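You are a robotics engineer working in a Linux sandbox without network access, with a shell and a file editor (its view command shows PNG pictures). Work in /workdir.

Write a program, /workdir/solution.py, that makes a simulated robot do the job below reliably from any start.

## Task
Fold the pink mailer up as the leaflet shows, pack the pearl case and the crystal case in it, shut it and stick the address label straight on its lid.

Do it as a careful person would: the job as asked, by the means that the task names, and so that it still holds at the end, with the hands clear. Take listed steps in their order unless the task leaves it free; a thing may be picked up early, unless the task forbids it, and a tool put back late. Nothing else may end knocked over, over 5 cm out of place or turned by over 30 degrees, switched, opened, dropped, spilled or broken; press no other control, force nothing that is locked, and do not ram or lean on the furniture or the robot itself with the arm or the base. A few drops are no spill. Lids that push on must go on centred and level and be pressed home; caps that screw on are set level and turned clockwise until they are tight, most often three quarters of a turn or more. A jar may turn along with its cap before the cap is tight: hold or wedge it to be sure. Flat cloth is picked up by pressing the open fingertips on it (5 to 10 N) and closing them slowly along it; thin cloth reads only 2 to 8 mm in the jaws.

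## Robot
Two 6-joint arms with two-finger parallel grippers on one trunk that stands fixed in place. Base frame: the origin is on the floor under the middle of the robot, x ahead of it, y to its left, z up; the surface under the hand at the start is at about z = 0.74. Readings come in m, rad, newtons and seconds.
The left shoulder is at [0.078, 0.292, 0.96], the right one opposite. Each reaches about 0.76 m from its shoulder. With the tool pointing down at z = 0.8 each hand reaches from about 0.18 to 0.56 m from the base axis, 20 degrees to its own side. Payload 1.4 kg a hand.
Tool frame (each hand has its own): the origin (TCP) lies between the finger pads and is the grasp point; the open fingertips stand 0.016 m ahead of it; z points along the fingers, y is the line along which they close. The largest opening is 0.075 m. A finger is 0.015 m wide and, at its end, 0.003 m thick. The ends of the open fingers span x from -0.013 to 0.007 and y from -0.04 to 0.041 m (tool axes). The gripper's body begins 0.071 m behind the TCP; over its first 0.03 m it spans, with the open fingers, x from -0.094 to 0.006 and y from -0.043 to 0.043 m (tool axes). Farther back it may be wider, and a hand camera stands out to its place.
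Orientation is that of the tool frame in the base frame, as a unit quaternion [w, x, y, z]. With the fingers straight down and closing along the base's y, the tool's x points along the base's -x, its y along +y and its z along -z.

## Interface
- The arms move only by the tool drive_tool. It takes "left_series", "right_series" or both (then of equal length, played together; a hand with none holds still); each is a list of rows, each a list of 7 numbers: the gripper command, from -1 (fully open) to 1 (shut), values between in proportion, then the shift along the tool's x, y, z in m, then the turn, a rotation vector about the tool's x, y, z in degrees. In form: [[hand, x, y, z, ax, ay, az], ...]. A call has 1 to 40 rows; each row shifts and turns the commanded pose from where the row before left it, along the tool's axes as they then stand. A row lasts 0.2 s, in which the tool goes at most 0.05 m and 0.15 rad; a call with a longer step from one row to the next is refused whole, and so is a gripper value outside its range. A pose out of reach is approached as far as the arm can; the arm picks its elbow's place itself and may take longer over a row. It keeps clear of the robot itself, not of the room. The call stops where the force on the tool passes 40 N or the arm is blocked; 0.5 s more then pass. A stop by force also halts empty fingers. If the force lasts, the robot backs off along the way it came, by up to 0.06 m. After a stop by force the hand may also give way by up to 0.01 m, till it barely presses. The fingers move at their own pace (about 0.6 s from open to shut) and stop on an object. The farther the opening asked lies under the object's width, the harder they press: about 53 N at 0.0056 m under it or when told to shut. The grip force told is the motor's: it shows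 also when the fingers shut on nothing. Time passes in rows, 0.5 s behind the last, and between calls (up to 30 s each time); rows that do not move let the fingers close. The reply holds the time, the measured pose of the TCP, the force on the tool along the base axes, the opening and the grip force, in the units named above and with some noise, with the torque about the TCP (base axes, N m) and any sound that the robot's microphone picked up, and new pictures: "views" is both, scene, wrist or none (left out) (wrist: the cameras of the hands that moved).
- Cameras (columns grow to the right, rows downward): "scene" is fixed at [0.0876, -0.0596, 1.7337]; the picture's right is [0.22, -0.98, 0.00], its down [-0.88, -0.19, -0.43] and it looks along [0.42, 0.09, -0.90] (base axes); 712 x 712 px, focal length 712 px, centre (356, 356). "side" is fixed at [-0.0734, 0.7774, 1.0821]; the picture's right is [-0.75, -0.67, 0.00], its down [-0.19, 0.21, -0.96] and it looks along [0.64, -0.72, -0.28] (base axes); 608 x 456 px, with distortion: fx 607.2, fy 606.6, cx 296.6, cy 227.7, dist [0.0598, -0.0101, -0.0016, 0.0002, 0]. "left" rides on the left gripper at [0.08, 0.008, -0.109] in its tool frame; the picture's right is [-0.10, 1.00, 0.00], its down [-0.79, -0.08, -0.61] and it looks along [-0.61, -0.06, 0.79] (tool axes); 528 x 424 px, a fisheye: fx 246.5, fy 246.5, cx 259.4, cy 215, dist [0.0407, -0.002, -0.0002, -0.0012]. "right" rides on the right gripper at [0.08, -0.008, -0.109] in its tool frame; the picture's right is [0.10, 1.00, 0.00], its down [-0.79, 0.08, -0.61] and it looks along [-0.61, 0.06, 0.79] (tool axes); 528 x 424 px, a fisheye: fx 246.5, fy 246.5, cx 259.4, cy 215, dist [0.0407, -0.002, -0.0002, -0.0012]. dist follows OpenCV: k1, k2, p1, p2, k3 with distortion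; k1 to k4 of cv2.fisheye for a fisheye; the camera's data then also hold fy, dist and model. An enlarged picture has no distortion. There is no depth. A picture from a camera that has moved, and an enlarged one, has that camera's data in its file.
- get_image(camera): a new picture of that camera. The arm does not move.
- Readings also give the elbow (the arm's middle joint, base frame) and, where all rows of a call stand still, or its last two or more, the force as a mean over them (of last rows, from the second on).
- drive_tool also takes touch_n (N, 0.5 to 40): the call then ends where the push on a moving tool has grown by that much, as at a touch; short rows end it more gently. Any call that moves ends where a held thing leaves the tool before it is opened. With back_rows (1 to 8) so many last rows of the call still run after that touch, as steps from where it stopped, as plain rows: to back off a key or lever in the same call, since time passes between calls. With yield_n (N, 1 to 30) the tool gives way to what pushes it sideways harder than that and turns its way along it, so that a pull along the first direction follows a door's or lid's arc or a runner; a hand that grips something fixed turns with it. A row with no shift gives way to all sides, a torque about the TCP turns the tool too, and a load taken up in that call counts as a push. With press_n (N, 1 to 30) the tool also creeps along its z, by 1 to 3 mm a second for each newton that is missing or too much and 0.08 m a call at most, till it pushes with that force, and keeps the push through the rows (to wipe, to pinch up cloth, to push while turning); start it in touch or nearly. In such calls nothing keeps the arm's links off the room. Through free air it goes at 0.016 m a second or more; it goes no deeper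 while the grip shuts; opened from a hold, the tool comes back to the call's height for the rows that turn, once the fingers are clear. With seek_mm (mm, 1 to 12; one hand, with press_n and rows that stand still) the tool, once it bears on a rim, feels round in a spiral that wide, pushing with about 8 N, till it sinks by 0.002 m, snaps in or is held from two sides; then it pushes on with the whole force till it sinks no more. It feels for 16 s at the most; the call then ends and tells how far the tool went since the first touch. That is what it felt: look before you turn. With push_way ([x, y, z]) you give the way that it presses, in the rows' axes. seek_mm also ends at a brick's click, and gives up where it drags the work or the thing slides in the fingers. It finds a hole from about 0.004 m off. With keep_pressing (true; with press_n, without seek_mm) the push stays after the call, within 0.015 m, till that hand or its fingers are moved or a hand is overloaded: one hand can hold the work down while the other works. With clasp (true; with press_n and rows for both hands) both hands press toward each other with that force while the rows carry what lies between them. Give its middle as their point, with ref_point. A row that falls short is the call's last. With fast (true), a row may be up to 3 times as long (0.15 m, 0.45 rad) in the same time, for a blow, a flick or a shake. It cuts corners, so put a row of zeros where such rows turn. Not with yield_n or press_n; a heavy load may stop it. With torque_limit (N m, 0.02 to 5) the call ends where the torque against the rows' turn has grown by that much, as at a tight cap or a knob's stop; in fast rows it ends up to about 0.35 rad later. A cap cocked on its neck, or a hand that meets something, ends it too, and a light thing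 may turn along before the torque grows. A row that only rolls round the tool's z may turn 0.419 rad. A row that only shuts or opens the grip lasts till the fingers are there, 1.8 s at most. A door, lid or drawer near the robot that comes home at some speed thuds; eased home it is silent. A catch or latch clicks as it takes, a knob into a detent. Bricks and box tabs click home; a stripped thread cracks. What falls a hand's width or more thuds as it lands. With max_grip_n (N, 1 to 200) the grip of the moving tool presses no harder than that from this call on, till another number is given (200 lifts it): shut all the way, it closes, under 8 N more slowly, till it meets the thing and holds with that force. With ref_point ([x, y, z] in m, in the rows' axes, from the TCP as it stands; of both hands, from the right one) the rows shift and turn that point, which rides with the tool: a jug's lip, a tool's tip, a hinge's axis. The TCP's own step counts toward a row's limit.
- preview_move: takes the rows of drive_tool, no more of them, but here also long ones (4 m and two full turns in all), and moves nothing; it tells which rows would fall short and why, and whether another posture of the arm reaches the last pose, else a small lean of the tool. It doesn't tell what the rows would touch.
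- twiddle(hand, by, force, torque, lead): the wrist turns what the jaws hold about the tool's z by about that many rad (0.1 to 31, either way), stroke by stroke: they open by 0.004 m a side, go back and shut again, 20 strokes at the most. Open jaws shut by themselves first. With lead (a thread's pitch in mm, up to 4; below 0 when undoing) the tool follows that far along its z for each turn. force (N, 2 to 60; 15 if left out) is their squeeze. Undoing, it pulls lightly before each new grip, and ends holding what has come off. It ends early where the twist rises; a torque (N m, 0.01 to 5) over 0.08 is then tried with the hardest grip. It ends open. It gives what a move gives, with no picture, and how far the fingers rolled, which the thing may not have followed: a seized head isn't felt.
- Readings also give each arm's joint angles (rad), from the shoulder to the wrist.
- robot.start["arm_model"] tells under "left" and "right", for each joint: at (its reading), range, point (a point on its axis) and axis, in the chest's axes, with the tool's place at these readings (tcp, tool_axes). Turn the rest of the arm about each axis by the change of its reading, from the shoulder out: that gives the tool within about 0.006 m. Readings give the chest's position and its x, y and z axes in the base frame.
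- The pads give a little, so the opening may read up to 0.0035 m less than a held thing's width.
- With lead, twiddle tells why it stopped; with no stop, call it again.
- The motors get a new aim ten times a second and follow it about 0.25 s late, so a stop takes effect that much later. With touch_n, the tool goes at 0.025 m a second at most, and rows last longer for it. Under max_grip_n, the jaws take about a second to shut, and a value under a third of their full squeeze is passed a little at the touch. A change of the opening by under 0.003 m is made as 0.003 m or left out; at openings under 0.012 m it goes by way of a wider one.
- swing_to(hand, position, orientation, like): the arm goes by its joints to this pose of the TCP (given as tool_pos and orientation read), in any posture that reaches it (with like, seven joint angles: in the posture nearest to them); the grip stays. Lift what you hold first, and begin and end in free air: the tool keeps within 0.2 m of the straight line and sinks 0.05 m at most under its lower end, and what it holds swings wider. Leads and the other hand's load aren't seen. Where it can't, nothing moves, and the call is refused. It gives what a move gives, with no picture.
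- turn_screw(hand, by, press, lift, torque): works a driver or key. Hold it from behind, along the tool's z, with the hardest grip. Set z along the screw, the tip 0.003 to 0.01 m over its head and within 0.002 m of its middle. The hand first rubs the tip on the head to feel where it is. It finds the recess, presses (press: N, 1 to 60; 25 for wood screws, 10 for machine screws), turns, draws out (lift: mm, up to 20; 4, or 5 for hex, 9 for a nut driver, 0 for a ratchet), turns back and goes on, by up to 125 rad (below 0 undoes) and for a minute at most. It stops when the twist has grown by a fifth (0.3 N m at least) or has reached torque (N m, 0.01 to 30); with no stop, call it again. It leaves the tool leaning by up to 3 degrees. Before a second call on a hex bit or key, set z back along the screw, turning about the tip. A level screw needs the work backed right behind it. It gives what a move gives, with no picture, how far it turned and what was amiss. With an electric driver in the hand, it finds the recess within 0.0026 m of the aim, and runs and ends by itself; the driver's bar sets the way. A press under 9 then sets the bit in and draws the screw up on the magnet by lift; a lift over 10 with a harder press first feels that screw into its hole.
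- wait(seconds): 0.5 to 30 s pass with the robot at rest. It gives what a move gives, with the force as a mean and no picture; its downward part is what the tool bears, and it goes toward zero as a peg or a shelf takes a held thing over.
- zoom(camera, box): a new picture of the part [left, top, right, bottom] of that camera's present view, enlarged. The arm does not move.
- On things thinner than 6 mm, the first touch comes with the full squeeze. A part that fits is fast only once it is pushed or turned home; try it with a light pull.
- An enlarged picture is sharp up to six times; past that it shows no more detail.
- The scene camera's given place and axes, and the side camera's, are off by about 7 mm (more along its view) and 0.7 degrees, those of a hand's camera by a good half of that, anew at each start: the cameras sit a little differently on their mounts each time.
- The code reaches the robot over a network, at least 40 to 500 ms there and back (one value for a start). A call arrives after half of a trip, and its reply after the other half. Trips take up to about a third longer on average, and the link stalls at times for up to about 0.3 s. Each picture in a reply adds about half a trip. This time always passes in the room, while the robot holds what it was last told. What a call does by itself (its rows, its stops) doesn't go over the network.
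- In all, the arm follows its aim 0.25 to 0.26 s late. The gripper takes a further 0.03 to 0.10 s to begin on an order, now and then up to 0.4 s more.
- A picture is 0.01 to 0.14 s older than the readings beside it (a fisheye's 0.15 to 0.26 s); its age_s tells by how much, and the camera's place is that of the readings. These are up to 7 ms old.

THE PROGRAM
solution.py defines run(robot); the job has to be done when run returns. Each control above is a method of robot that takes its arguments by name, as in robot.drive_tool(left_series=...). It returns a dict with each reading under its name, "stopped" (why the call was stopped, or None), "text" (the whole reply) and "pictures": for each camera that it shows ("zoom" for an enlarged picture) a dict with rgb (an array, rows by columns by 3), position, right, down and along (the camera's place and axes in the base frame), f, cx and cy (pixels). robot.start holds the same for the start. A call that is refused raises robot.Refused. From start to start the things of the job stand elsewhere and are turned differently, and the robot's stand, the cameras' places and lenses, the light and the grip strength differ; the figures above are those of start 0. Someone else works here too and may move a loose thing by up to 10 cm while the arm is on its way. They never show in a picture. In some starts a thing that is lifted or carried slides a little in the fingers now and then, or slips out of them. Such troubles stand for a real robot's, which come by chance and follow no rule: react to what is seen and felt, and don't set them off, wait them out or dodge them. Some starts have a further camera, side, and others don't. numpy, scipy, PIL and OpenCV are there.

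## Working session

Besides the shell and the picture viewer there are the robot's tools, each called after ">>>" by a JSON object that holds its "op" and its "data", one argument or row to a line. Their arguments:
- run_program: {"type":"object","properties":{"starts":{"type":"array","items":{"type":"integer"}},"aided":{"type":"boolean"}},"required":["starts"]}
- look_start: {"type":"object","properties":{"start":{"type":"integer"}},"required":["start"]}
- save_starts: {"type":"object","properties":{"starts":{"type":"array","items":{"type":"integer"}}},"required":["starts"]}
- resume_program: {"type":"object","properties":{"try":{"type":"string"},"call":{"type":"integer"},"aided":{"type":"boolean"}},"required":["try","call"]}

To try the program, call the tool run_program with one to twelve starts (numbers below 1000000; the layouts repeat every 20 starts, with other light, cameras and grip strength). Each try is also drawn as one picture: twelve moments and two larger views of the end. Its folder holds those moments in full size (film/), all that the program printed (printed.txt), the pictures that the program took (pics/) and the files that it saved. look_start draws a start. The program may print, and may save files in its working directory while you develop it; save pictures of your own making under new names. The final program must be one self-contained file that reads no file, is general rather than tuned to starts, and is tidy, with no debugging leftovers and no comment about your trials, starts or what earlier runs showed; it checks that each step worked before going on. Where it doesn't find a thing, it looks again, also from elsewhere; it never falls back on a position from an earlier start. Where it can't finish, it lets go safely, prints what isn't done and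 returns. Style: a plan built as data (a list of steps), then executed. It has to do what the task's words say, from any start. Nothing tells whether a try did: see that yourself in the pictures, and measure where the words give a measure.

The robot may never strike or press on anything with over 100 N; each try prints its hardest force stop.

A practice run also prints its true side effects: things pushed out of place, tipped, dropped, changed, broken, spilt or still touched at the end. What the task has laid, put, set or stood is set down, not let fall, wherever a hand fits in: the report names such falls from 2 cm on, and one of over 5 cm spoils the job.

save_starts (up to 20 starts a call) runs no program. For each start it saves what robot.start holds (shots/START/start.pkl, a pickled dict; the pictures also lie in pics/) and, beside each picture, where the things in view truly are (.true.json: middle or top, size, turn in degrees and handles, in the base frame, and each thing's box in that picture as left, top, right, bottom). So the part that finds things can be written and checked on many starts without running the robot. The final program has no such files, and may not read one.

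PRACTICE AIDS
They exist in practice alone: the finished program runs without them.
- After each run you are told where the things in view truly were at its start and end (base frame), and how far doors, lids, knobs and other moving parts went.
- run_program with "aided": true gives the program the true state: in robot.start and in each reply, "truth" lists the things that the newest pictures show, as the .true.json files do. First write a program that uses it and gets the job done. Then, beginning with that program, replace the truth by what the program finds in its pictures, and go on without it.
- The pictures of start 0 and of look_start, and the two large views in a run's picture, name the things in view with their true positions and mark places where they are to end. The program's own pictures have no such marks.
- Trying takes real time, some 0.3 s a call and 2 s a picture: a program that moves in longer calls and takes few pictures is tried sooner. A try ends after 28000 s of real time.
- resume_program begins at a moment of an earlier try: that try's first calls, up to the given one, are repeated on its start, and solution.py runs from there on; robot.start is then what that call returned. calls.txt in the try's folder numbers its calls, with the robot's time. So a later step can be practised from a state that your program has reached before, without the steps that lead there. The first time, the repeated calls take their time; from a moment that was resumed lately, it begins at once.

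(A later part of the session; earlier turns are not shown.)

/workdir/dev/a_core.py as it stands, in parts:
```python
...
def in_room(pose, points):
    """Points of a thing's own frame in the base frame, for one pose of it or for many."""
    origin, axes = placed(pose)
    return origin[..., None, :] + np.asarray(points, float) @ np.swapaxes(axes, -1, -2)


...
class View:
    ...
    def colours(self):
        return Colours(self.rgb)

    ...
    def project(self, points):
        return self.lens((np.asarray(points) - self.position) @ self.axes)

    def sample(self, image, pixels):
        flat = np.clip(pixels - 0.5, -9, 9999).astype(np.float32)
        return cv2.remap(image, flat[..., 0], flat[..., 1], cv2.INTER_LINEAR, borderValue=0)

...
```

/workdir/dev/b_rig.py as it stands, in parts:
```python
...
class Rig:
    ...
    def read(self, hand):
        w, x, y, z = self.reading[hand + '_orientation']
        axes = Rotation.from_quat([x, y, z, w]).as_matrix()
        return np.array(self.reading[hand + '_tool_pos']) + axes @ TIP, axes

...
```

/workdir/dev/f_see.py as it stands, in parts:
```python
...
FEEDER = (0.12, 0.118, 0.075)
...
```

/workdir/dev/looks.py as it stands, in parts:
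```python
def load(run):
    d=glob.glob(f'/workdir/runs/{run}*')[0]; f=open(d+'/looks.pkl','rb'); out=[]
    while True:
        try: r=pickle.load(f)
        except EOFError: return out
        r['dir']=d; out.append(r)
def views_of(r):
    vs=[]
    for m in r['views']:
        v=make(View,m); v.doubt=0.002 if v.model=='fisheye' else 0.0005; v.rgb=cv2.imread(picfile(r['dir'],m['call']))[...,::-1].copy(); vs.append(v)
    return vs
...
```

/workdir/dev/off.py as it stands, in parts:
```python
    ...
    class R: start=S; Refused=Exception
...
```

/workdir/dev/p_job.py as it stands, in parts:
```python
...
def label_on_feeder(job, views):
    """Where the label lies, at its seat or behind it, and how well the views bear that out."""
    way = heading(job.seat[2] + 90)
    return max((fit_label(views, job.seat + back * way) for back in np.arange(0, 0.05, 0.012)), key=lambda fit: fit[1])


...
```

>>> {"op": "run_program", "data": {
  "starts": [22,24,42,44,30],
  "aided": true
}}

```text
start 22: the program ran to its end; ended at 137 s after 96 calls; force stops 0; side effects: parcel label is still touched; picture: runs/112_start22/film.png
truly, at the start (base frame, m): pink mailer middle [0.278, -0.149, 0.741], turned -158.0 degrees; pearl case middle [0.35, 0.066, 0.748], turned -157.0 degrees; pink mailer inside top [0.279, -0.153, 0.742], turned -158.0 degrees; crystal case middle [0.565, 0.102, 0.748], turned -16.0 degrees; address label middle [0.141, -0.522, 0.815], turned -166.0 degrees; pink mailer front wall middle [0.248, -0.076, 0.741], turned to 0.0 degrees (shut 90.0, open 0.0); pink mailer left front ear middle [0.352, -0.034, 0.741], turned to -0.0 degrees (shut 90.0, open 0.0); pink mailer left outer wall middle [0.388, -0.104, 0.741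], turned to -0.0 degrees (shut 90.0, open 0.0); pink mailer right front ear middle [0.145, -0.119, 0.741], turned to -0.0 degrees (shut 90.0, open 0.0); pink mailer left wall top middle [0.416, -0.092, 0.741], turned to 0.0 degrees (shut 90.0, open 0.0); pink mailer left inner wall middle [0.444, -0.081, 0.741], turned to 0.0 degrees (shut 90.0, open 0.0); pink mailer back wall middle [0.308, -0.223, 0.741], turned to -0.0 degrees (shut 90.0, open 0.0); pink mailer lid middle [0.337, -0.295, 0.741], turned to -0.0 degrees (shut 90.0, open 0.0); pink mailer right outer wall middle [0.167, -0.194, 0.741], turned to -0.0 degrees (shut 90.0, open 0.0); pink mailer right lid wing middle [0.243, -0.335, 0.741], turned to 0.0 degrees (shut 90.0, open 0.0); pink mailer right back ear middle [0.204, -0.263, 0.741], turned to 0.0 degrees (shut 90.0, open 0.0)
truly, at the end (base frame, m): pink mailer middle [0.278, -0.149, 0.741], turned -158.0 degrees; pearl case middle [0.35, 0.066, 0.748], turned -157.0 degrees; pink mailer inside top [0.279, -0.153, 0.742], turned -158.0 degrees; crystal case middle [0.565, 0.102, 0.748], turned -16.0 degrees; address label middle [0.406, -0.35, 0.907], turned -180.0 degrees; pink mailer tuck flap middle [0.366, -0.364, 0.741], turned to -0.0 degrees (shut 90.0, open 0.0); pink mailer lid middle [0.337, -0.295, 0.741], turned to -0.0 degrees (shut 90.0, open 0.0); pink mailer left lid wing middle [0.432, -0.257, 0.741], turned to 0.0 degrees (shut 90.0, open 0.0); pink mailer back wall middle [0.308, -0.223, 0.741], turned to -0.0 degrees (shut 90.0, open 0.0); pink mailer right lid wing middle [0.243, -0.335, 0.741], turned to 0.0 degrees (shut 90.0, open 0.0); leaflet middle [0.64, -0.322, 0.873], turned -130.0 degrees; pink mailer left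 back ear middle [0.411, -0.179, 0.741], turned to 0.0 degrees (shut 90.0, open 0.0); pink mailer left front ear middle [0.352, -0.034, 0.741], turned to -0.0 degrees (shut 90.0, open 0.0); pink mailer right back ear middle [0.204, -0.263, 0.741], turned to 0.0 degrees (shut 90.0, open 0.0); pink mailer front wall middle [0.248, -0.076, 0.741], turned to 0.0 degrees (shut 90.0, open 0.0); pink mailer left outer wall middle [0.388, -0.104, 0.741], turned to -0.0 degrees (shut 90.0, open 0.0)
truly, parts that move: pink mailer front wall turns from 90 (shut) to 0 (open) degrees: 0 at the start, 0 to 0 on the way, 0 at the end; pink mailer left front ear turns from 90 (shut) to 0 (open) degrees: -0 at the start, -0 to -0 on the way, -0 at the end; pink mailer left outer wall turns from 90 (shut) to 0 (open) degrees: -0 at the start, -0 to -0 on the way, -0 at the end; pink mailer right front ear turns from 90 (shut) to 0 (open) degrees: -0 at the start, -0 to -0 on the way, -0 at the end; pink mailer left wall top turns from 90 (shut) to 0 (open) degrees: 0 at the start, 0 to 0 on the way, 0 at the end; pink mailer left inner wall turns from 90 (shut) to 0 (open) degrees: 0 at the start, 0 to 0 on the way, 0 at the end; pink mailer back wall turns from 90 (shut) to 0 (open) degrees: -0 at the start, -0 to -0 on the way, -0 at the end; pink mailer lid turns from 90 (shut) to 0 (open) degrees: -0 at the start, -0 to -0 on the way, -0 at the end

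start 24: the program ran to its end; ended at 133 s after 95 calls; force stops 0; side effects: parcel label is still touched; picture: runs/112_start24/film.png
truly, at the start (base frame, m): pink mailer middle [0.337, 0.062, 0.741], turned -176.0 degrees; pearl case middle [0.447, 0.237, 0.748], turned -33.0 degrees; pink mailer inside top [0.338, 0.058, 0.742], turned -176.0 degrees; crystal case middle [0.293, 0.25, 0.748], turned -67.0 degrees; address label middle [0.241, -0.32, 0.815], turned -83.0 degrees; pink mailer right lid wing middle [0.247, -0.104, 0.741], turned to 0.0 degrees (shut 90.0, open 0.0); pink mailer right back ear middle [0.232, -0.024, 0.741], turned to 0.0 degrees (shut 90.0, open 0.0); pink mailer lid middle [0.349, -0.095, 0.741], turned to -0.0 degrees (shut 90.0, open 0.0); pink mailer back wall middle [0.343, -0.017, 0.741], turned to -0.0 degrees (shut 90.0, open 0.0); pink mailer right outer wall middle [0.218, 0.054, 0.741], turned to -0.0 degrees (shut 90.0, open 0.0); pink mailer tuck flap middle [0.354, -0.169, 0.741], turned to -0.0 degrees (shut 90.0, open 0.0); pink mailer right wall top middle [0.188, 0.051, 0.741], turned to 0.0 degrees (shut 90.0, open 0.0); pink mailer right inner wall middle [0.159, 0.049, 0.741], turned to 0.0 degrees (shut 90.0, open 0.0); pink mailer front wall middle [0.332, 0.141, 0.741], turned to 0.0 degrees (shut 90.0, open 0.0); pink mailer left lid wing middle [0.451, -0.089, 0.741], turned to 0.0 degrees (shut 90.0, open 0.0); pink mailer left front ear middle [0.443, 0.148, 0.741], turned to -0.0 degrees (shut 90.0, open 0.0)
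truly, at the end (base frame, m): pink mailer middle [0.337, 0.062, 0.741], turned -176.0 degrees; pearl case middle [0.447, 0.237, 0.748], turned -33.0 degrees; pink mailer inside top [0.338, 0.058, 0.742], turned -176.0 degrees; crystal case middle [0.293, 0.25, 0.748], turned -67.0 degrees; address label middle [0.395, -0.187, 0.907], turned 180.0 degrees; pink mailer tuck flap middle [0.354, -0.169, 0.741], turned to -0.0 degrees (shut 90.0, open 0.0); pink mailer lid middle [0.349, -0.095, 0.741], turned to -0.0 degrees (shut 90.0, open 0.0); pink mailer left lid wing middle [0.451, -0.089, 0.741], turned to 0.0 degrees (shut 90.0, open 0.0); label feeder middle [0.284, -0.315, 0.777], turned -83.0 degrees; pink mailer front wall middle [0.332, 0.141, 0.741], turned to 0.0 degrees (shut 90.0, open 0.0); pink mailer right lid wing middle [0.247, -0.104, 0.741], turned to 0.0 degrees (shut 90.0, open 0.0); pink mailer back wall middle [0.343, -0.017, 0.741], turned to -0.0 degrees (shut 90.0, open 0.0); pink mailer left back ear middle [0.455, -0.007, 0.741], turned to 0.0 degrees (shut 90.0, open 0.0); pink mailer right front ear middle [0.22, 0.132, 0.741], turned to -0.0 degrees (shut 90.0, open 0.0); pink mailer left front ear middle [0.443, 0.148, 0.741], turned to -0.0 degrees (shut 90.0, open 0.0); pink mailer right back ear middle [0.232, -0.024, 0.741], turned to 0.0 degrees (shut 90.0, open 0.0)
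truly, parts that move: pink mailer right lid wing turns from 90 (shut) to 0 (open) degrees: 0 at the start, 0 to 0 on the way, 0 at the end; pink mailer right back ear turns from 90 (shut) to 0 (open) degrees: 0 at the start, 0 to 0 on the way, 0 at the end; pink mailer lid turns from 90 (shut) to 0 (open) degrees: -0 at the start, -0 to -0 on the way, -0 at the end; pink mailer back wall turns from 90 (shut) to 0 (open) degrees: -0 at the start, -0 to -0 on the way, -0 at the end; pink mailer right outer wall turns from 90 (shut) to 0 (open) degrees: -0 at the start, -0 to -0 on the way, -0 at the end; pink mailer tuck flap turns from 90 (shut) to 0 (open) degrees: -0 at the start, -0 to -0 on the way, -0 at the end; pink mailer right wall top turns from 90 (shut) to 0 (open) degrees: 0 at the start, 0 to 0 on the way, 0 at the end; pink mailer right inner wall turns from 90 (shut) to 0 (open) degrees: 0 at the start, 0 to 0 on the way, 0 at the end

start 42: the program ran to its end; ended at 290 s after 189 calls; force stops 0; side effects: parcel label is still touched; picture: runs/112_start42/film.png
truly, at the start (base frame, m): pink mailer middle [0.278, -0.149, 0.741], turned -158.0 degrees; pearl case middle [0.35, 0.066, 0.748], turned -157.0 degrees; pink mailer inside top [0.279, -0.153, 0.742], turned -158.0 degrees; crystal case middle [0.565, 0.102, 0.748], turned -16.0 degrees; address label middle [0.141, -0.522, 0.815], turned -166.0 degrees; pink mailer lid middle [0.337, -0.295, 0.741], turned to -0.0 degrees (shut 90.0, open 0.0); pink mailer right lid wing middle [0.243, -0.335, 0.741], turned to 0.0 degrees (shut 90.0, open 0.0); pink mailer tuck flap middle [0.366, -0.364, 0.741], turned to -0.0 degrees (shut 90.0, open 0.0); pink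 mailer back wall middle [0.308, -0.223, 0.741], turned to -0.0 degrees (shut 90.0, open 0.0); pink mailer right back ear middle [0.204, -0.263, 0.741], turned to 0.0 degrees (shut 90.0, open 0.0); pink mailer front wall middle [0.248, -0.076, 0.741], turned to 0.0 degrees (shut 90.0, open 0.0); pink mailer left front ear middle [0.352, -0.034, 0.741], turned to -0.0 degrees (shut 90.0, open 0.0); pink mailer left lid wing middle [0.432, -0.257, 0.741], turned to 0.0 degrees (shut 90.0, open 0.0); pink mailer left back ear middle [0.411, -0.179, 0.741], turned to 0.0 degrees (shut 90.0, open 0.0); pink mailer right outer wall middle [0.167, -0.194, 0.741], turned to -0.0 degrees (shut 90.0, open 0.0); pink mailer left outer wall middle [0.388, -0.104, 0.741], turned to -0.0 degrees (shut 90.0, open 0.0)
truly, at the end (base frame, m): pink mailer middle [0.278, -0.149, 0.741], turned -158.0 degrees; pearl case middle [0.35, 0.066, 0.748], turned -157.0 degrees; pink mailer inside top [0.279, -0.153, 0.742], turned -158.0 degrees; crystal case middle [0.565, 0.102, 0.748], turned -16.0 degrees; address label middle [0.266, -0.15, 0.95], turned -128.0 degrees; pink mailer back wall middle [0.308, -0.223, 0.741], turned to -0.0 degrees (shut 90.0, open 0.0); pink mailer front wall middle [0.248, -0.076, 0.741], turned to 0.0 degrees (shut 90.0, open 0.0); pink mailer left outer wall middle [0.388, -0.104, 0.741], turned to -0.0 degrees (shut 90.0, open 0.0); pink mailer left back ear middle [0.411, -0.179, 0.741], turned to 0.0 degrees (shut 90.0, open 0.0); pink mailer lid middle [0.337, -0.295, 0.741], turned to -0.0 degrees (shut 90.0, open 0.0); pink mailer right outer wall middle [0.167, -0.194, 0.741], turned to -0.0 degrees (shut 90.0, open 0.0); pink mailer right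 back ear middle [0.204, -0.263, 0.741], turned to 0.0 degrees (shut 90.0, open 0.0); pink mailer left wall top middle [0.416, -0.092, 0.741], turned to 0.0 degrees (shut 90.0, open 0.0); pink mailer left front ear middle [0.352, -0.034, 0.741], turned to -0.0 degrees (shut 90.0, open 0.0); pink mailer left lid wing middle [0.432, -0.257, 0.741], turned to 0.0 degrees (shut 90.0, open 0.0); pink mailer right front ear middle [0.145, -0.119, 0.741], turned to -0.0 degrees (shut 90.0, open 0.0)
truly, parts that move: pink mailer lid turns from 90 (shut) to 0 (open) degrees: -0 at the start, -0 to -0 on the way, -0 at the end; pink mailer right lid wing turns from 90 (shut) to 0 (open) degrees: 0 at the start, 0 to 0 on the way, 0 at the end; pink mailer tuck flap turns from 90 (shut) to 0 (open) degrees: -0 at the start, -0 to -0 on the way, -0 at the end; pink mailer back wall turns from 90 (shut) to 0 (open) degrees: -0 at the start, -0 to -0 on the way, -0 at the end; pink mailer right back ear turns from 90 (shut) to 0 (open) degrees: 0 at the start, 0 to 0 on the way, 0 at the end; pink mailer front wall turns from 90 (shut) to 0 (open) degrees: 0 at the start, 0 to 0 on the way, 0 at the end; pink mailer left front ear turns from 90 (shut) to 0 (open) degrees: -0 at the start, -0 to -0 on the way, -0 at the end; pink mailer left lid wing turns from 90 (shut) to 0 (open) degrees: 0 at the start, 0 to 0 on the way, 0 at the end

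start 44: the program ran to its end; ended at 134 s after 94 calls; force stops 0; side effects: parcel label is still touched; picture: runs/112_start44/film.png
truly, at the start (base frame, m): pink mailer middle [0.337, 0.062, 0.741], turned -176.0 degrees; pearl case middle [0.447, 0.237, 0.748], turned -33.0 degrees; pink mailer inside top [0.338, 0.058, 0.742], turned -176.0 degrees; crystal case middle [0.293, 0.25, 0.748], turned -67.0 degrees; address label middle [0.241, -0.32, 0.815], turned -83.0 degrees; pink mailer front wall middle [0.332, 0.141, 0.741], turned to 0.0 degrees (shut 90.0, open 0.0); pink mailer right lid wing middle [0.247, -0.104, 0.741], turned to 0.0 degrees (shut 90.0, open 0.0); pink mailer right back ear middle [0.232, -0.024, 0.741], turned to 0.0 degrees (shut 90.0, open 0.0); pink mailer lid middle [0.349, -0.095, 0.741], turned to -0.0 degrees (shut 90.0, open 0.0); pink mailer left front ear middle [0.443, 0.148, 0.741], turned to -0.0 degrees (shut 90.0, open 0.0); pink mailer right front ear middle [0.22, 0.132, 0.741], turned to -0.0 degrees (shut 90.0, open 0.0); pink mailer back wall middle [0.343, -0.017, 0.741], turned to -0.0 degrees (shut 90.0, open 0.0); pink mailer tuck flap middle [0.354, -0.17, 0.741], turned to -0.0 degrees (shut 90.0, open 0.0); pink mailer right outer wall middle [0.218, 0.054, 0.741], turned to -0.0 degrees (shut 90.0, open 0.0); pink mailer right wall top middle [0.188, 0.051, 0.741], turned to 0.0 degrees (shut 90.0, open 0.0); pink mailer right inner wall middle [0.159, 0.049, 0.741], turned to 0.0 degrees (shut 90.0, open 0.0)
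truly, at the end (base frame, m): pink mailer middle [0.337, 0.062, 0.741], turned -176.0 degrees; pearl case middle [0.447, 0.237, 0.748], turned -33.0 degrees; pink mailer inside top [0.338, 0.058, 0.742], turned -176.0 degrees; crystal case middle [0.293, 0.25, 0.748], turned -67.0 degrees; address label middle [0.394, -0.186, 0.906], turned -180.0 degrees; pink mailer tuck flap middle [0.354, -0.17, 0.741], turned to -0.0 degrees (shut 90.0, open 0.0); pink mailer lid middle [0.349, -0.095, 0.741], turned to -0.0 degrees (shut 90.0, open 0.0); pink mailer left lid wing middle [0.451, -0.089, 0.741], turned to 0.0 degrees (shut 90.0, open 0.0); label feeder middle [0.284, -0.315, 0.777], turned -83.0 degrees; pink mailer front wall middle [0.332, 0.141, 0.741], turned to 0.0 degrees (shut 90.0, open 0.0); pink mailer right lid wing middle [0.247, -0.104, 0.741], turned to 0.0 degrees (shut 90.0, open 0.0); pink mailer back wall middle [0.343, -0.017, 0.741], turned to -0.0 degrees (shut 90.0, open 0.0); pink mailer left back ear middle [0.455, -0.007, 0.741], turned to 0.0 degrees (shut 90.0, open 0.0); pink mailer right front ear middle [0.22, 0.132, 0.741], turned to -0.0 degrees (shut 90.0, open 0.0); pink mailer left front ear middle [0.443, 0.148, 0.741], turned to -0.0 degrees (shut 90.0, open 0.0); pink mailer right back ear middle [0.232, -0.024, 0.741], turned to 0.0 degrees (shut 90.0, open 0.0)
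truly, parts that move: pink mailer front wall turns from 90 (shut) to 0 (open) degrees: 0 at the start, 0 to 0 on the way, 0 at the end; pink mailer right lid wing turns from 90 (shut) to 0 (open) degrees: 0 at the start, 0 to 0 on the way, 0 at the end; pink mailer right back ear turns from 90 (shut) to 0 (open) degrees: 0 at the start, 0 to 0 on the way, 0 at the end; pink mailer lid turns from 90 (shut) to 0 (open) degrees: -0 at the start, -0 to -0 on the way, -0 at the end; pink mailer left front ear turns from 90 (shut) to 0 (open) degrees: -0 at the start, -0 to -0 on the way, -0 at the end; pink mailer right front ear turns from 90 (shut) to 0 (open) degrees: -0 at the start, -0 to -0 on the way, -0 at the end; pink mailer back wall turns from 90 (shut) to 0 (open) degrees: -0 at the start, -0 to -0 on the way, -0 at the end; pink mailer tuck flap turns from 90 (shut) to 0 (open) degrees: -0 at the start, -0 to -0 on the way, -0 at the end

start 30: the program ran to its end; ended at 126 s after 100 calls; force stops 0; side effects: parcel label is still touched; picture: runs/112_start30/film.png
truly, at the start (base frame, m): pink mailer middle [0.218, -0.041, 0.741], turned -108.0 degrees; pearl case middle [0.41, 0.276, 0.748], turned -79.0 degrees; pink mailer inside top [0.222, -0.042, 0.742], turned -108.0 degrees; crystal case middle [0.423, 0.144, 0.748], turned 33.0 degrees; address label middle [0.294, -0.4, 0.815], turned -73.0 degrees; pink mailer right lid wing middle [0.338, -0.187, 0.741], turned to 0.0 degrees (shut 90.0, open 0.0); pink mailer left inner wall middle [0.273, 0.13, 0.741], turned to 0.0 degrees (shut 90.0, open 0.0); pink mailer left wall top middle [0.264, 0.102, 0.741], turned to 0.0 degrees (shut 90.0, open 0.0); pink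 mailer left outer wall middle [0.254, 0.073, 0.741], turned to -0.0 degrees (shut 90.0, open 0.0); pink mailer right back ear middle [0.258, -0.171, 0.741], turned to 0.0 degrees (shut 90.0, open 0.0); pink mailer left back ear middle [0.326, 0.042, 0.741], turned to 0.0 degrees (shut 90.0, open 0.0); pink mailer lid middle [0.368, -0.089, 0.741], turned to -0.0 degrees (shut 90.0, open 0.0); pink mailer tuck flap middle [0.439, -0.112, 0.741], turned to -0.0 degrees (shut 90.0, open 0.0); pink mailer back wall middle [0.294, -0.065, 0.741], turned to -0.0 degrees (shut 90.0, open 0.0); pink mailer left front ear middle [0.178, 0.09, 0.741], turned to -0.0 degrees (shut 90.0, open 0.0); pink mailer left lid wing middle [0.4, 0.008, 0.741], turned to 0.0 degrees (shut 90.0, open 0.0)
truly, at the end (base frame, m): pink mailer middle [0.218, -0.041, 0.741], turned -108.0 degrees; pearl case middle [0.41, 0.276, 0.748], turned -79.0 degrees; pink mailer inside top [0.222, -0.042, 0.742], turned -108.0 degrees; crystal case middle [0.423, 0.144, 0.748], turned 33.0 degrees; address label middle [0.414, -0.29, 0.91], turned 0.0 degrees; label feeder middle [0.335, -0.388, 0.777], turned -73.0 degrees; pink mailer left inner wall middle [0.273, 0.13, 0.741], turned to 0.0 degrees (shut 90.0, open 0.0); pink mailer left wall top middle [0.264, 0.102, 0.741], turned to 0.0 degrees (shut 90.0, open 0.0); pink mailer right lid wing middle [0.338, -0.187, 0.741], turned to 0.0 degrees (shut 90.0, open 0.0); pink mailer left outer wall middle [0.254, 0.073, 0.741], turned to -0.0 degrees (shut 90.0, open 0.0); pink mailer left back ear middle [0.326, 0.042, 0.741], turned to 0.0 degrees (shut 90.0, open 0.0); pink mailer tuck flap middle [0.439, -0.112, 0.741], turned to -0.0 degrees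 (shut 90.0, open 0.0); pink mailer left front ear middle [0.178, 0.09, 0.741], turned to -0.0 degrees (shut 90.0, open 0.0); pink mailer right back ear middle [0.258, -0.171, 0.741], turned to 0.0 degrees (shut 90.0, open 0.0); pink mailer lid middle [0.368, -0.089, 0.741], turned to -0.0 degrees (shut 90.0, open 0.0); pink mailer left lid wing middle [0.4, 0.008, 0.741], turned to 0.0 degrees (shut 90.0, open 0.0)
truly, parts that move: pink mailer right lid wing turns from 90 (shut) to 0 (open) degrees: 0 at the start, 0 to 0 on the way, 0 at the end; pink mailer left inner wall turns from 90 (shut) to 0 (open) degrees: 0 at the start, 0 to 0 on the way, 0 at the end; pink mailer left wall top turns from 90 (shut) to 0 (open) degrees: 0 at the start, 0 to 0 on the way, 0 at the end; pink mailer left outer wall turns from 90 (shut) to 0 (open) degrees: -0 at the start, -0 to -0 on the way, -0 at the end; pink mailer right back ear turns from 90 (shut) to 0 (open) degrees: 0 at the start, 0 to 0 on the way, 0 at the end; pink mailer left back ear turns from 90 (shut) to 0 (open) degrees: 0 at the start, 0 to 0 on the way, 0 at the end; pink mailer lid turns from 90 (shut) to 0 (open) degrees: -0 at the start, -0 to -0 on the way, -0 at the end; pink mailer tuck flap turns from 90 (shut) to 0 (open) degrees: -0 at the start, -0 to -0 on the way, -0 at the end
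```

```bash
cd /workdir/dev; for d in /workdir/runs/112_*; do echo $d; awk '/=== step 2/{f=1} f' $d/log.txt | grep -v "   \. " | cut -c1-170 | tail -n +6; done
```

```text
/workdir/runs/112_start22
[86]    label [ 0.   4.8 75. ] -166.0 0 tips [-0.3 35.1 76.9] [ -0.  -39.   65.4] dist 7.8 F [0.1 0.7 0.5]
[88]    label [ 0.4 15.  89. ] -166.0 0 tips [ 1.7 57.6 98.1] [  1.6 -16.5  86.4] dist 6.5 F [-0.4  1.5 -0.2]
[90]    label [ 0.7 16.  89. ] -166.0 2 tips [ -0.8 -15.3  87.2] [ -0.8 -15.6  87.1] dist 31.5 F [-0.5 -1.8  0.2]
[92]    label [  0.2   9.9 142. ] -166.0 82 tips [ -0.8   1.9 165.5] [ -0.8   1.6 165.4] dist 24.8 F [ 0.1  0.1 -0.2]
[96]   note left on feeder 0.4
[96] END OK
/workdir/runs/112_start24
[85]    label [ 3.5  0.3 75. ] -83.0 0 tips [-1.  34.2 77.4] [ -1.  -39.7  65.6] dist 6.5 F [-1.2 -0.9 -0.5]
[87]    label [ 3.6 11.3 89. ] -83.0 0 tips [-0.4 57.3 98.7] [ -0.4 -16.6  86.8] dist 10.6 F [-0.7 -0.3 -1.3]
[89]    label [ 3.6 11.3 89. ] -83.0 2 tips [ -1.3 -16.5  87. ] [ -1.3 -16.7  87. ] dist 28.4 F [0.9 0.8 0.7]
[91]    label [  3.1   6.4 143. ] -84.0 82 tips [ -1.6   2.1 166.5] [ -1.6   1.9 166.5] dist 24.3 F [ 0.1  0.1 -0.7]
[95]   note left on feeder 0.17
[95] END OK
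/workdir/runs/112_start30
[90]    label [ 2.9  1.6 75. ] -73.0 0 tips [  0.8 -31.4  62.5] [ 0.8 -7.3 79.1] dist 21.4 F [-1.4  0.4  0.7]
[92]    label [ 3.1  5.7 85. ] -73.0 0 tips [  0.6 -21.3  80.6] [ 0.5  2.7 97.3] dist 15.7 F [-0.1 -1.3 -0.3]
[94]    label [ 3.4  6.6 86. ] -73.0 0 tips [  0.9 -20.5  83.1] [  0.9 -20.1  83.4] dist 27.2 F [1.2 0.9 0.5]
[96]    label [  3.6  10.8 140. ] -73.0 58 tips [  1.1  -3.1 159.5] [  1.1  -2.7 159.7] dist 24.0 F [ 0.  -0.5 -0.1]
[100]   note left on feeder 0.34
[100] END OK
/workdir/runs/112_start42
[89]    label [ 0.5  4.9 75. ] -166.0 0 tips [ 0.9 35.5 77.3] [  0.7 -38.6  65.7] dist 7.3 F [0.4 0.4 0.4]
[91]    label [ 0.7 14.1 88. ] -166.0 0 tips [ 1.2 56.2 96.8] [  1.  -17.9  85.4] dist 6.0 F [0.3 0.5 0.2]
[93]    label [ 0.9 15.  89. ] -166.0 0 tips [  0.2 -15.5  87.3] [  0.2 -15.8  87.2] dist 30.8 F [-0.8 -1.1 -1. ]
[95]    label [  2.4   8.5 141. ] -166.0 82 tips [  2.    0.8 165.8] [  2.    0.5 165.7] dist 26.0 F [-0.9  1.3 -0.4]
[99]   note left on feeder 0.57
[99]   TROUBLE the label is still on its feeder
[103]   look 276,-147,-158 d0,-0,-0 e-2,2,-0.1 q0.84 
[108]   at label n4 e-178,-324,9.9 q0.57
[113]   at label n8 e-175,-141,79.0 q0.44
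[118]   at label n12 e-253,-385,14.0 q0.55
[123]   at label n16 e-103,-383,-37.9 q0.69
[128]   at label n4 e? q0.00
[133]   at label n8 e-258,-151,-150.4 q0.43
[138]   at label n12 e? q0.00
[143]   at label n16 e? q0.00
[143]   TROUBLE the label is not to be seen
[149]   look 276,-147,-158 d-0,0,0 e-2,2,-0.0 q0.84 
[154]   at label n4 e-178,-325,11.9 q0.57
[159]   at label n8 e-175,-141,79.0 q0.44
[164]   at label n12 e-254,-385,14.0 q0.55
[169]   at label n16 e-106,-384,-38.1 q0.67
[174]   at label n4 e? q0.00
[179]   at label n8 e-258,-152,-150.4 q0.43
[184]   at label n12 e? q0.00
[189]   at label n16 e? q0.00
[189]   TROUBLE the label is not to be seen
[189] GIVEN UP
/workdir/runs/112_start44
[84]    label [ 2.4 -0.5 75. ] -83.0 0 tips [-0.9 34.4 77. ] [ -0.4 -39.7  66.1] dist 5.1 F [-1.6  0.3  0.3]
[86]    label [ 2.6 10.5 89. ] -83.0 0 tips [-0.8 57.4 97.4] [ -0.4 -16.6  85.9] dist 10.7 F [ 0.  -0.1  0.2]
[88]    label [ 2.7 11.5 88. ] -84.0 0 tips [  0.4 -15.4  86.6] [  0.4 -15.8  86.5] dist 27.2 F [0.4 0.6 0.7]
[90]    label [  2.    5.6 140. ] -84.0 82 tips [ -1.4   2.3 164.4] [ -1.4   1.9 164.3] dist 24.8 F [ 0.4 -1.4  0.2]
[94]   note left on feeder 0.48
[94] END OK
```

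```bash
cd /workdir/dev; grep -n "def density" -A6 f_see.py; grep -n "def label_edges" -A10 f_see.py; grep -n "OF_LABEL\s*=" -B2 -A3 f_see.py; grep -n "def from_above" -A12 a_core.py; grep -n "white" a_core.py c_flat.py f_see.py; cat looks.py off.py
```

```text
361:def density(views, hue, height, width):
362-    """A map of how much of a colour the views show round each place at this height."""
363-    cells = 2 * int(width / CELL / 2) + 1
364-    return sum(cv2.blur(view.from_above(getattr(view.colours, hue), height), (cells, cells)) for view in views)
365-
366-
367-def summits(chart, count, least):
316:def label_edges(views, pose, height):
317-    points, along, inward = LABEL_RIM
318-    axes = placed(pose)[1]
319-    return [Edges(in_room(pose, points / 1000 + height * UP), along @ axes.T, inward @ axes.T, np.zeros(len(points), int))] * len(views)
320-
321-
322-def feeder_pose(label):
323-    return label + FEEDER_BEHIND * heading(label[2] + 90)
324-
325-
326-def borne_out(views, edges, kind, slack=0.0008):
48-
49-Edges = namedtuple('Edges', 'points along inward part')
50:OF_CARD, OF_BLOCK, OF_LABEL = ('pink', 'anything'), ('anything', 'ground'), ('white', 'anything')   # what lies inside and outside an edge
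51-
52-
53-def border(outline, step, margin=1.5):
258:    def from_above(self, image, height=0.0):
259-        """An image of this view laid on the map's grid, this high over the table."""
260-        return self.sample(image, self.project(GRID + height * UP))
f_see.py:27:    def white(self):
f_see.py:50:OF_CARD, OF_BLOCK, OF_LABEL = ('pink', 'anything'), ('anything', 'ground'), ('white', 'anything')   # what lies inside and outside an edge
f_see.py:86:            free = view.sample(view.colours.white if kind == OF_LABEL else view.colours.ground, pixels).max(1) > 0.5
f_see.py:398:    chart = density(views, 'white', FEEDER[2], 0.06) * density(views, 'dark', FEEDER[2], 0.15)
def load(run):
    d=glob.glob(f'/workdir/runs/{run}*')[0]; f=open(d+'/looks.pkl','rb'); out=[]
    while True:
        try: r=pickle.load(f)
        except EOFError: return out
        r['dir']=d; out.append(r)
def views_of(r):
    vs=[]
    for m in r['views']:
        v=make(View,m); v.doubt=0.002 if v.model=='fisheye' else 0.0005; v.rgb=cv2.imread(picfile(r['dir'],m['call']))[...,::-1].copy(); vs.append(v)
    return vs
def tile(ims,cols,size=None,name='m'):
    if size: ims=[cv2.resize(i,None,fx=size/i.shape[1],fy=size/i.shape[1],interpolation=cv2.INTER_AREA) for i in ims]
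    W=max(i.shape[1] for i in ims); rows=[]
    for k in range(0,len(ims),cols):
        r=ims[k:k+cols]; R=np.zeros((max(i.shape[0] for i in r),W*cols,3),np.uint8)
        for j,i in enumerate(r): R[:i.shape[0],j*W:j*W+i.shape[1]]=i
        rows.append(R)
    cv2.imwrite(f'/workdir/view/{name}.png',np.vstack(rows)[...,::-1])
_PF={}
def picfile(d,call):
    if d not in _PF:
        calls=[int(l.split()[0]) for l in open(d+'/calls.txt') if l.split()[-1] in('get_image','zoom')]
        fs=sorted((f for f in glob.glob(d+'/pics/*.png') if not os.path.basename(f).startswith('000')),key=lambda f:int(os.path.basename(f).split('_')[0]))
        _PF[d]=dict(zip(calls[::-1],fs[::-1]))
    return _PF[d][call]
def draw(vs,edges,kind=OF_CARD):
    ims=[]
    for v,e in zip(vs,edges):
        im=v.rgb.copy()
        if len(e.part):
            p=v.project(e.points); m,_=steps_across(v,e,np.linspace(-1,1,3)*0.0008*v.scale(e.points),kind)
            for q,g in zip(p,m.max(1)): cv2.circle(im,tuple(((q-0.5)*4).astype(int).tolist()),4,(0,255,0) if g>1.2 else (0,0,255),-1,cv2.LINE_AA,2)
        ims.append(im)
    return ims
import glob,pickle,os,json
os.chdir('/workdir/dev')
exec(''.join(open(f).read() for f in sorted(glob.glob('[a-s]_*.py'))+['y_dev.py']))
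def log(*a): print(*a)
def shot(L):
    S=pickle.load(open(f'/workdir/shots/{L}/start.pkl','rb')); S['truth']=[t for f in glob.glob(f'/workdir/shots/{L}/pics/*.true.json') for t in json.load(open(f))['things']]
    class R: start=S; Refused=Exception
    _P[0]=Proxy(R); job=Job(_P[0]); job.poses['mailer']=tpose('mailer'); l=job.poses['label']=tpose('address label')
    for n in CASES: job.poses[n]=tpose(n)
    job.room=Room(list(job.rig.lenses.values()),job.poses['mailer'],Block(l+0.0428*heading(l[2]+90),(0.12,0.118,0.075)))
    return job
def ck(run,i):
    d=pickle.load(open(glob.glob(f'/workdir/runs/{run}*')[0]+f'/ck_{i:02d}.pkl','rb')); return restore(d[0],None)
```

```bash
cd /workdir/dev; sed -n 1,47p f_see.py; cat > t29.py <<'E'
exec(open('/workdir/dev/off.py').read()); exec(open('/workdir/dev/looks.py').read())
def white(views,pose):
    face=in_room(pose,[(x,y,FEEDER[2]) for x in np.linspace(-.022,.022,5) for y in np.linspace(-.01,.03,5)])
    return [round(float(v.sample(v.colours.white,v.project(face)).mean()),2) for v in views]
for run in ['112_start42','112_start22','112_start24','112_start44','112_start30','110_start22','110_start44','101_start50','101_start51','101_start52','101_start58']:
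    seat=None; R=[r for r in load(run) if r['kind']=='locate' and r['name']=='label']
    for r in R[1:4] or R:
        vs=views_of(r)[-4:]
        if seat is None: t=r['truth']['address label']; seat=np.array([*t['centre'][:2],t['yaw']]); 
        class J: pass
        J.seat=seat; pose,q=label_on_feeder(J,vs); print(run,[v.name for v in vs],round(q,2),white(vs,pose))
E
python3 t29.py
```

```text
# ---------------------------------------------------------------- colours

WOOD = np.array([0.105, 0.087])


class Colours:
    """What each pixel of a view looks like, with the camera's colour cast taken out."""

    def __init__(self, rgb):
        red, green, blue = np.moveaxis(cv2.GaussianBlur(rgb.astype(np.float32), (0, 0), 0.8), -1, 0)
        self.light = (red + green + blue) / 3
        tint = np.stack([red - green, green - blue], -1) / (3 * self.light + 15)[..., None]
        table = (np.abs(tint - WOOD) < 0.04).all(-1) & (self.light > 40)
        if table.mean() > 0.02:
            tint -= np.median(tint[table], 0) - WOOD
        self.red, self.yellow = tint[..., 0], tint[..., 1]
        self.wood = ramp(self.red, 0.05, 0.08) * ramp(self.yellow, 0.035, 0.065) * ramp(self.light, 15, 35)
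        self.pink = ramp(self.red, 0.045, 0.075) * (1 - ramp(self.yellow, 0.025, 0.06)) * ramp(self.light, 18, 35)
        self.ground = np.minimum(self.wood + self.pink, 1)
        self.anything = np.ones_like(self.ground)
        self.usual = np.median(self.light[table]) if table.any() else 100.0
        self.look = np.stack([np.log(self.light + 12), 4 * self.red, 6 * self.yellow], -1)

    @cached_property
    def white(self):
        return ramp(self.light / self.usual, 1.15, 1.4) * (1 - ramp(np.hypot(self.red, self.yellow), 0.04, 0.07))

    @cached_property
    def dark(self):
        return (1 - ramp(self.light / self.usual, 0.9, 1.2)) * (1 - ramp(np.hypot(self.red, self.yellow), 0.05, 0.08))

    @cached_property
    def blue(self):
        return ramp(-self.yellow, 0.04, 0.09) * (1 - ramp(self.red, 0.0, 0.04))

    @cached_property
    def green(self):
        return ramp(-self.red, 0.04, 0.1) * ramp(self.yellow, -0.01, 0.03)


def ramp(values, low, high):
    return np.clip((values - low) / (high - low), 0, 1).astype(np.float32)


# ---------------------------------------------------------------- fitting models to edges
112_start42 ['left', 'right', 'side', 'scene'] 0.88 [0.0, 0.0, 0.31, 1.0]
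112_start42 ['left', 'right', 'side', 'scene'] 0.55 [0.0, 0.0, 0.0, 0.0]
112_start42 ['left', 'right', 'side', 'scene'] 0.19 [0.0, 0.0, 0.0, 0.0]
112_start22 ['left', 'right', 'scene', 'side'] 0.9 [0.0, 0.0, 1.0, 1.0]
112_start24 ['left', 'right', 'scene', 'side'] 0.82 [0.0, 0.69, 1.0, 0.99]
112_start44 ['left', 'right', 'side', 'scene'] 0.85 [0.0, 0.65, 1.0, 1.0]
112_start30 ['left', 'right', 'scene', 'side'] 0.88 [0.0, 1.0, 1.0, 1.0]
110_start22 ['left', 'right', 'scene', 'side'] 0.9 [0.0, 0.0, 1.0, 1.0]
110_start22 ['left', 'right', 'scene', 'side'] 0.9 [0.0, 0.0, 1.0, 1.0]
110_start44 ['left', 'right', 'side', 'scene'] 0.9 [0.0, 0.64, 1.0, 1.0]
110_start44 ['left', 'right', 'side', 'scene'] 0.9 [0.0, 1.0, 1.0, 1.0]
110_start44 ['left', 'right', 'side', 'scene'] 0.87 [0.0, 1.0, 1.0, 1.0]
101_start50 ['left', 'right', 'side', 'scene'] 0.91 [0.0, 1.0, 1.0, 0.88]
101_start51 ['left', 'right', 'scene', 'side'] 0.93 [0.0, 0.98, 0.61, 0.95]
101_start52 ['left', 'right', 'scene', 'side'] 0.67 [0.0, 1.0, 0.64, 0.0]
101_start52 ['left', 'right', 'scene', 'side'] 0.91 [0.0, 0.99, 1.0, 0.0]
101_start58 ['left', 'right', 'side', 'scene'] 0.93 [1.0, 1.0, 1.0, 0.3]
```

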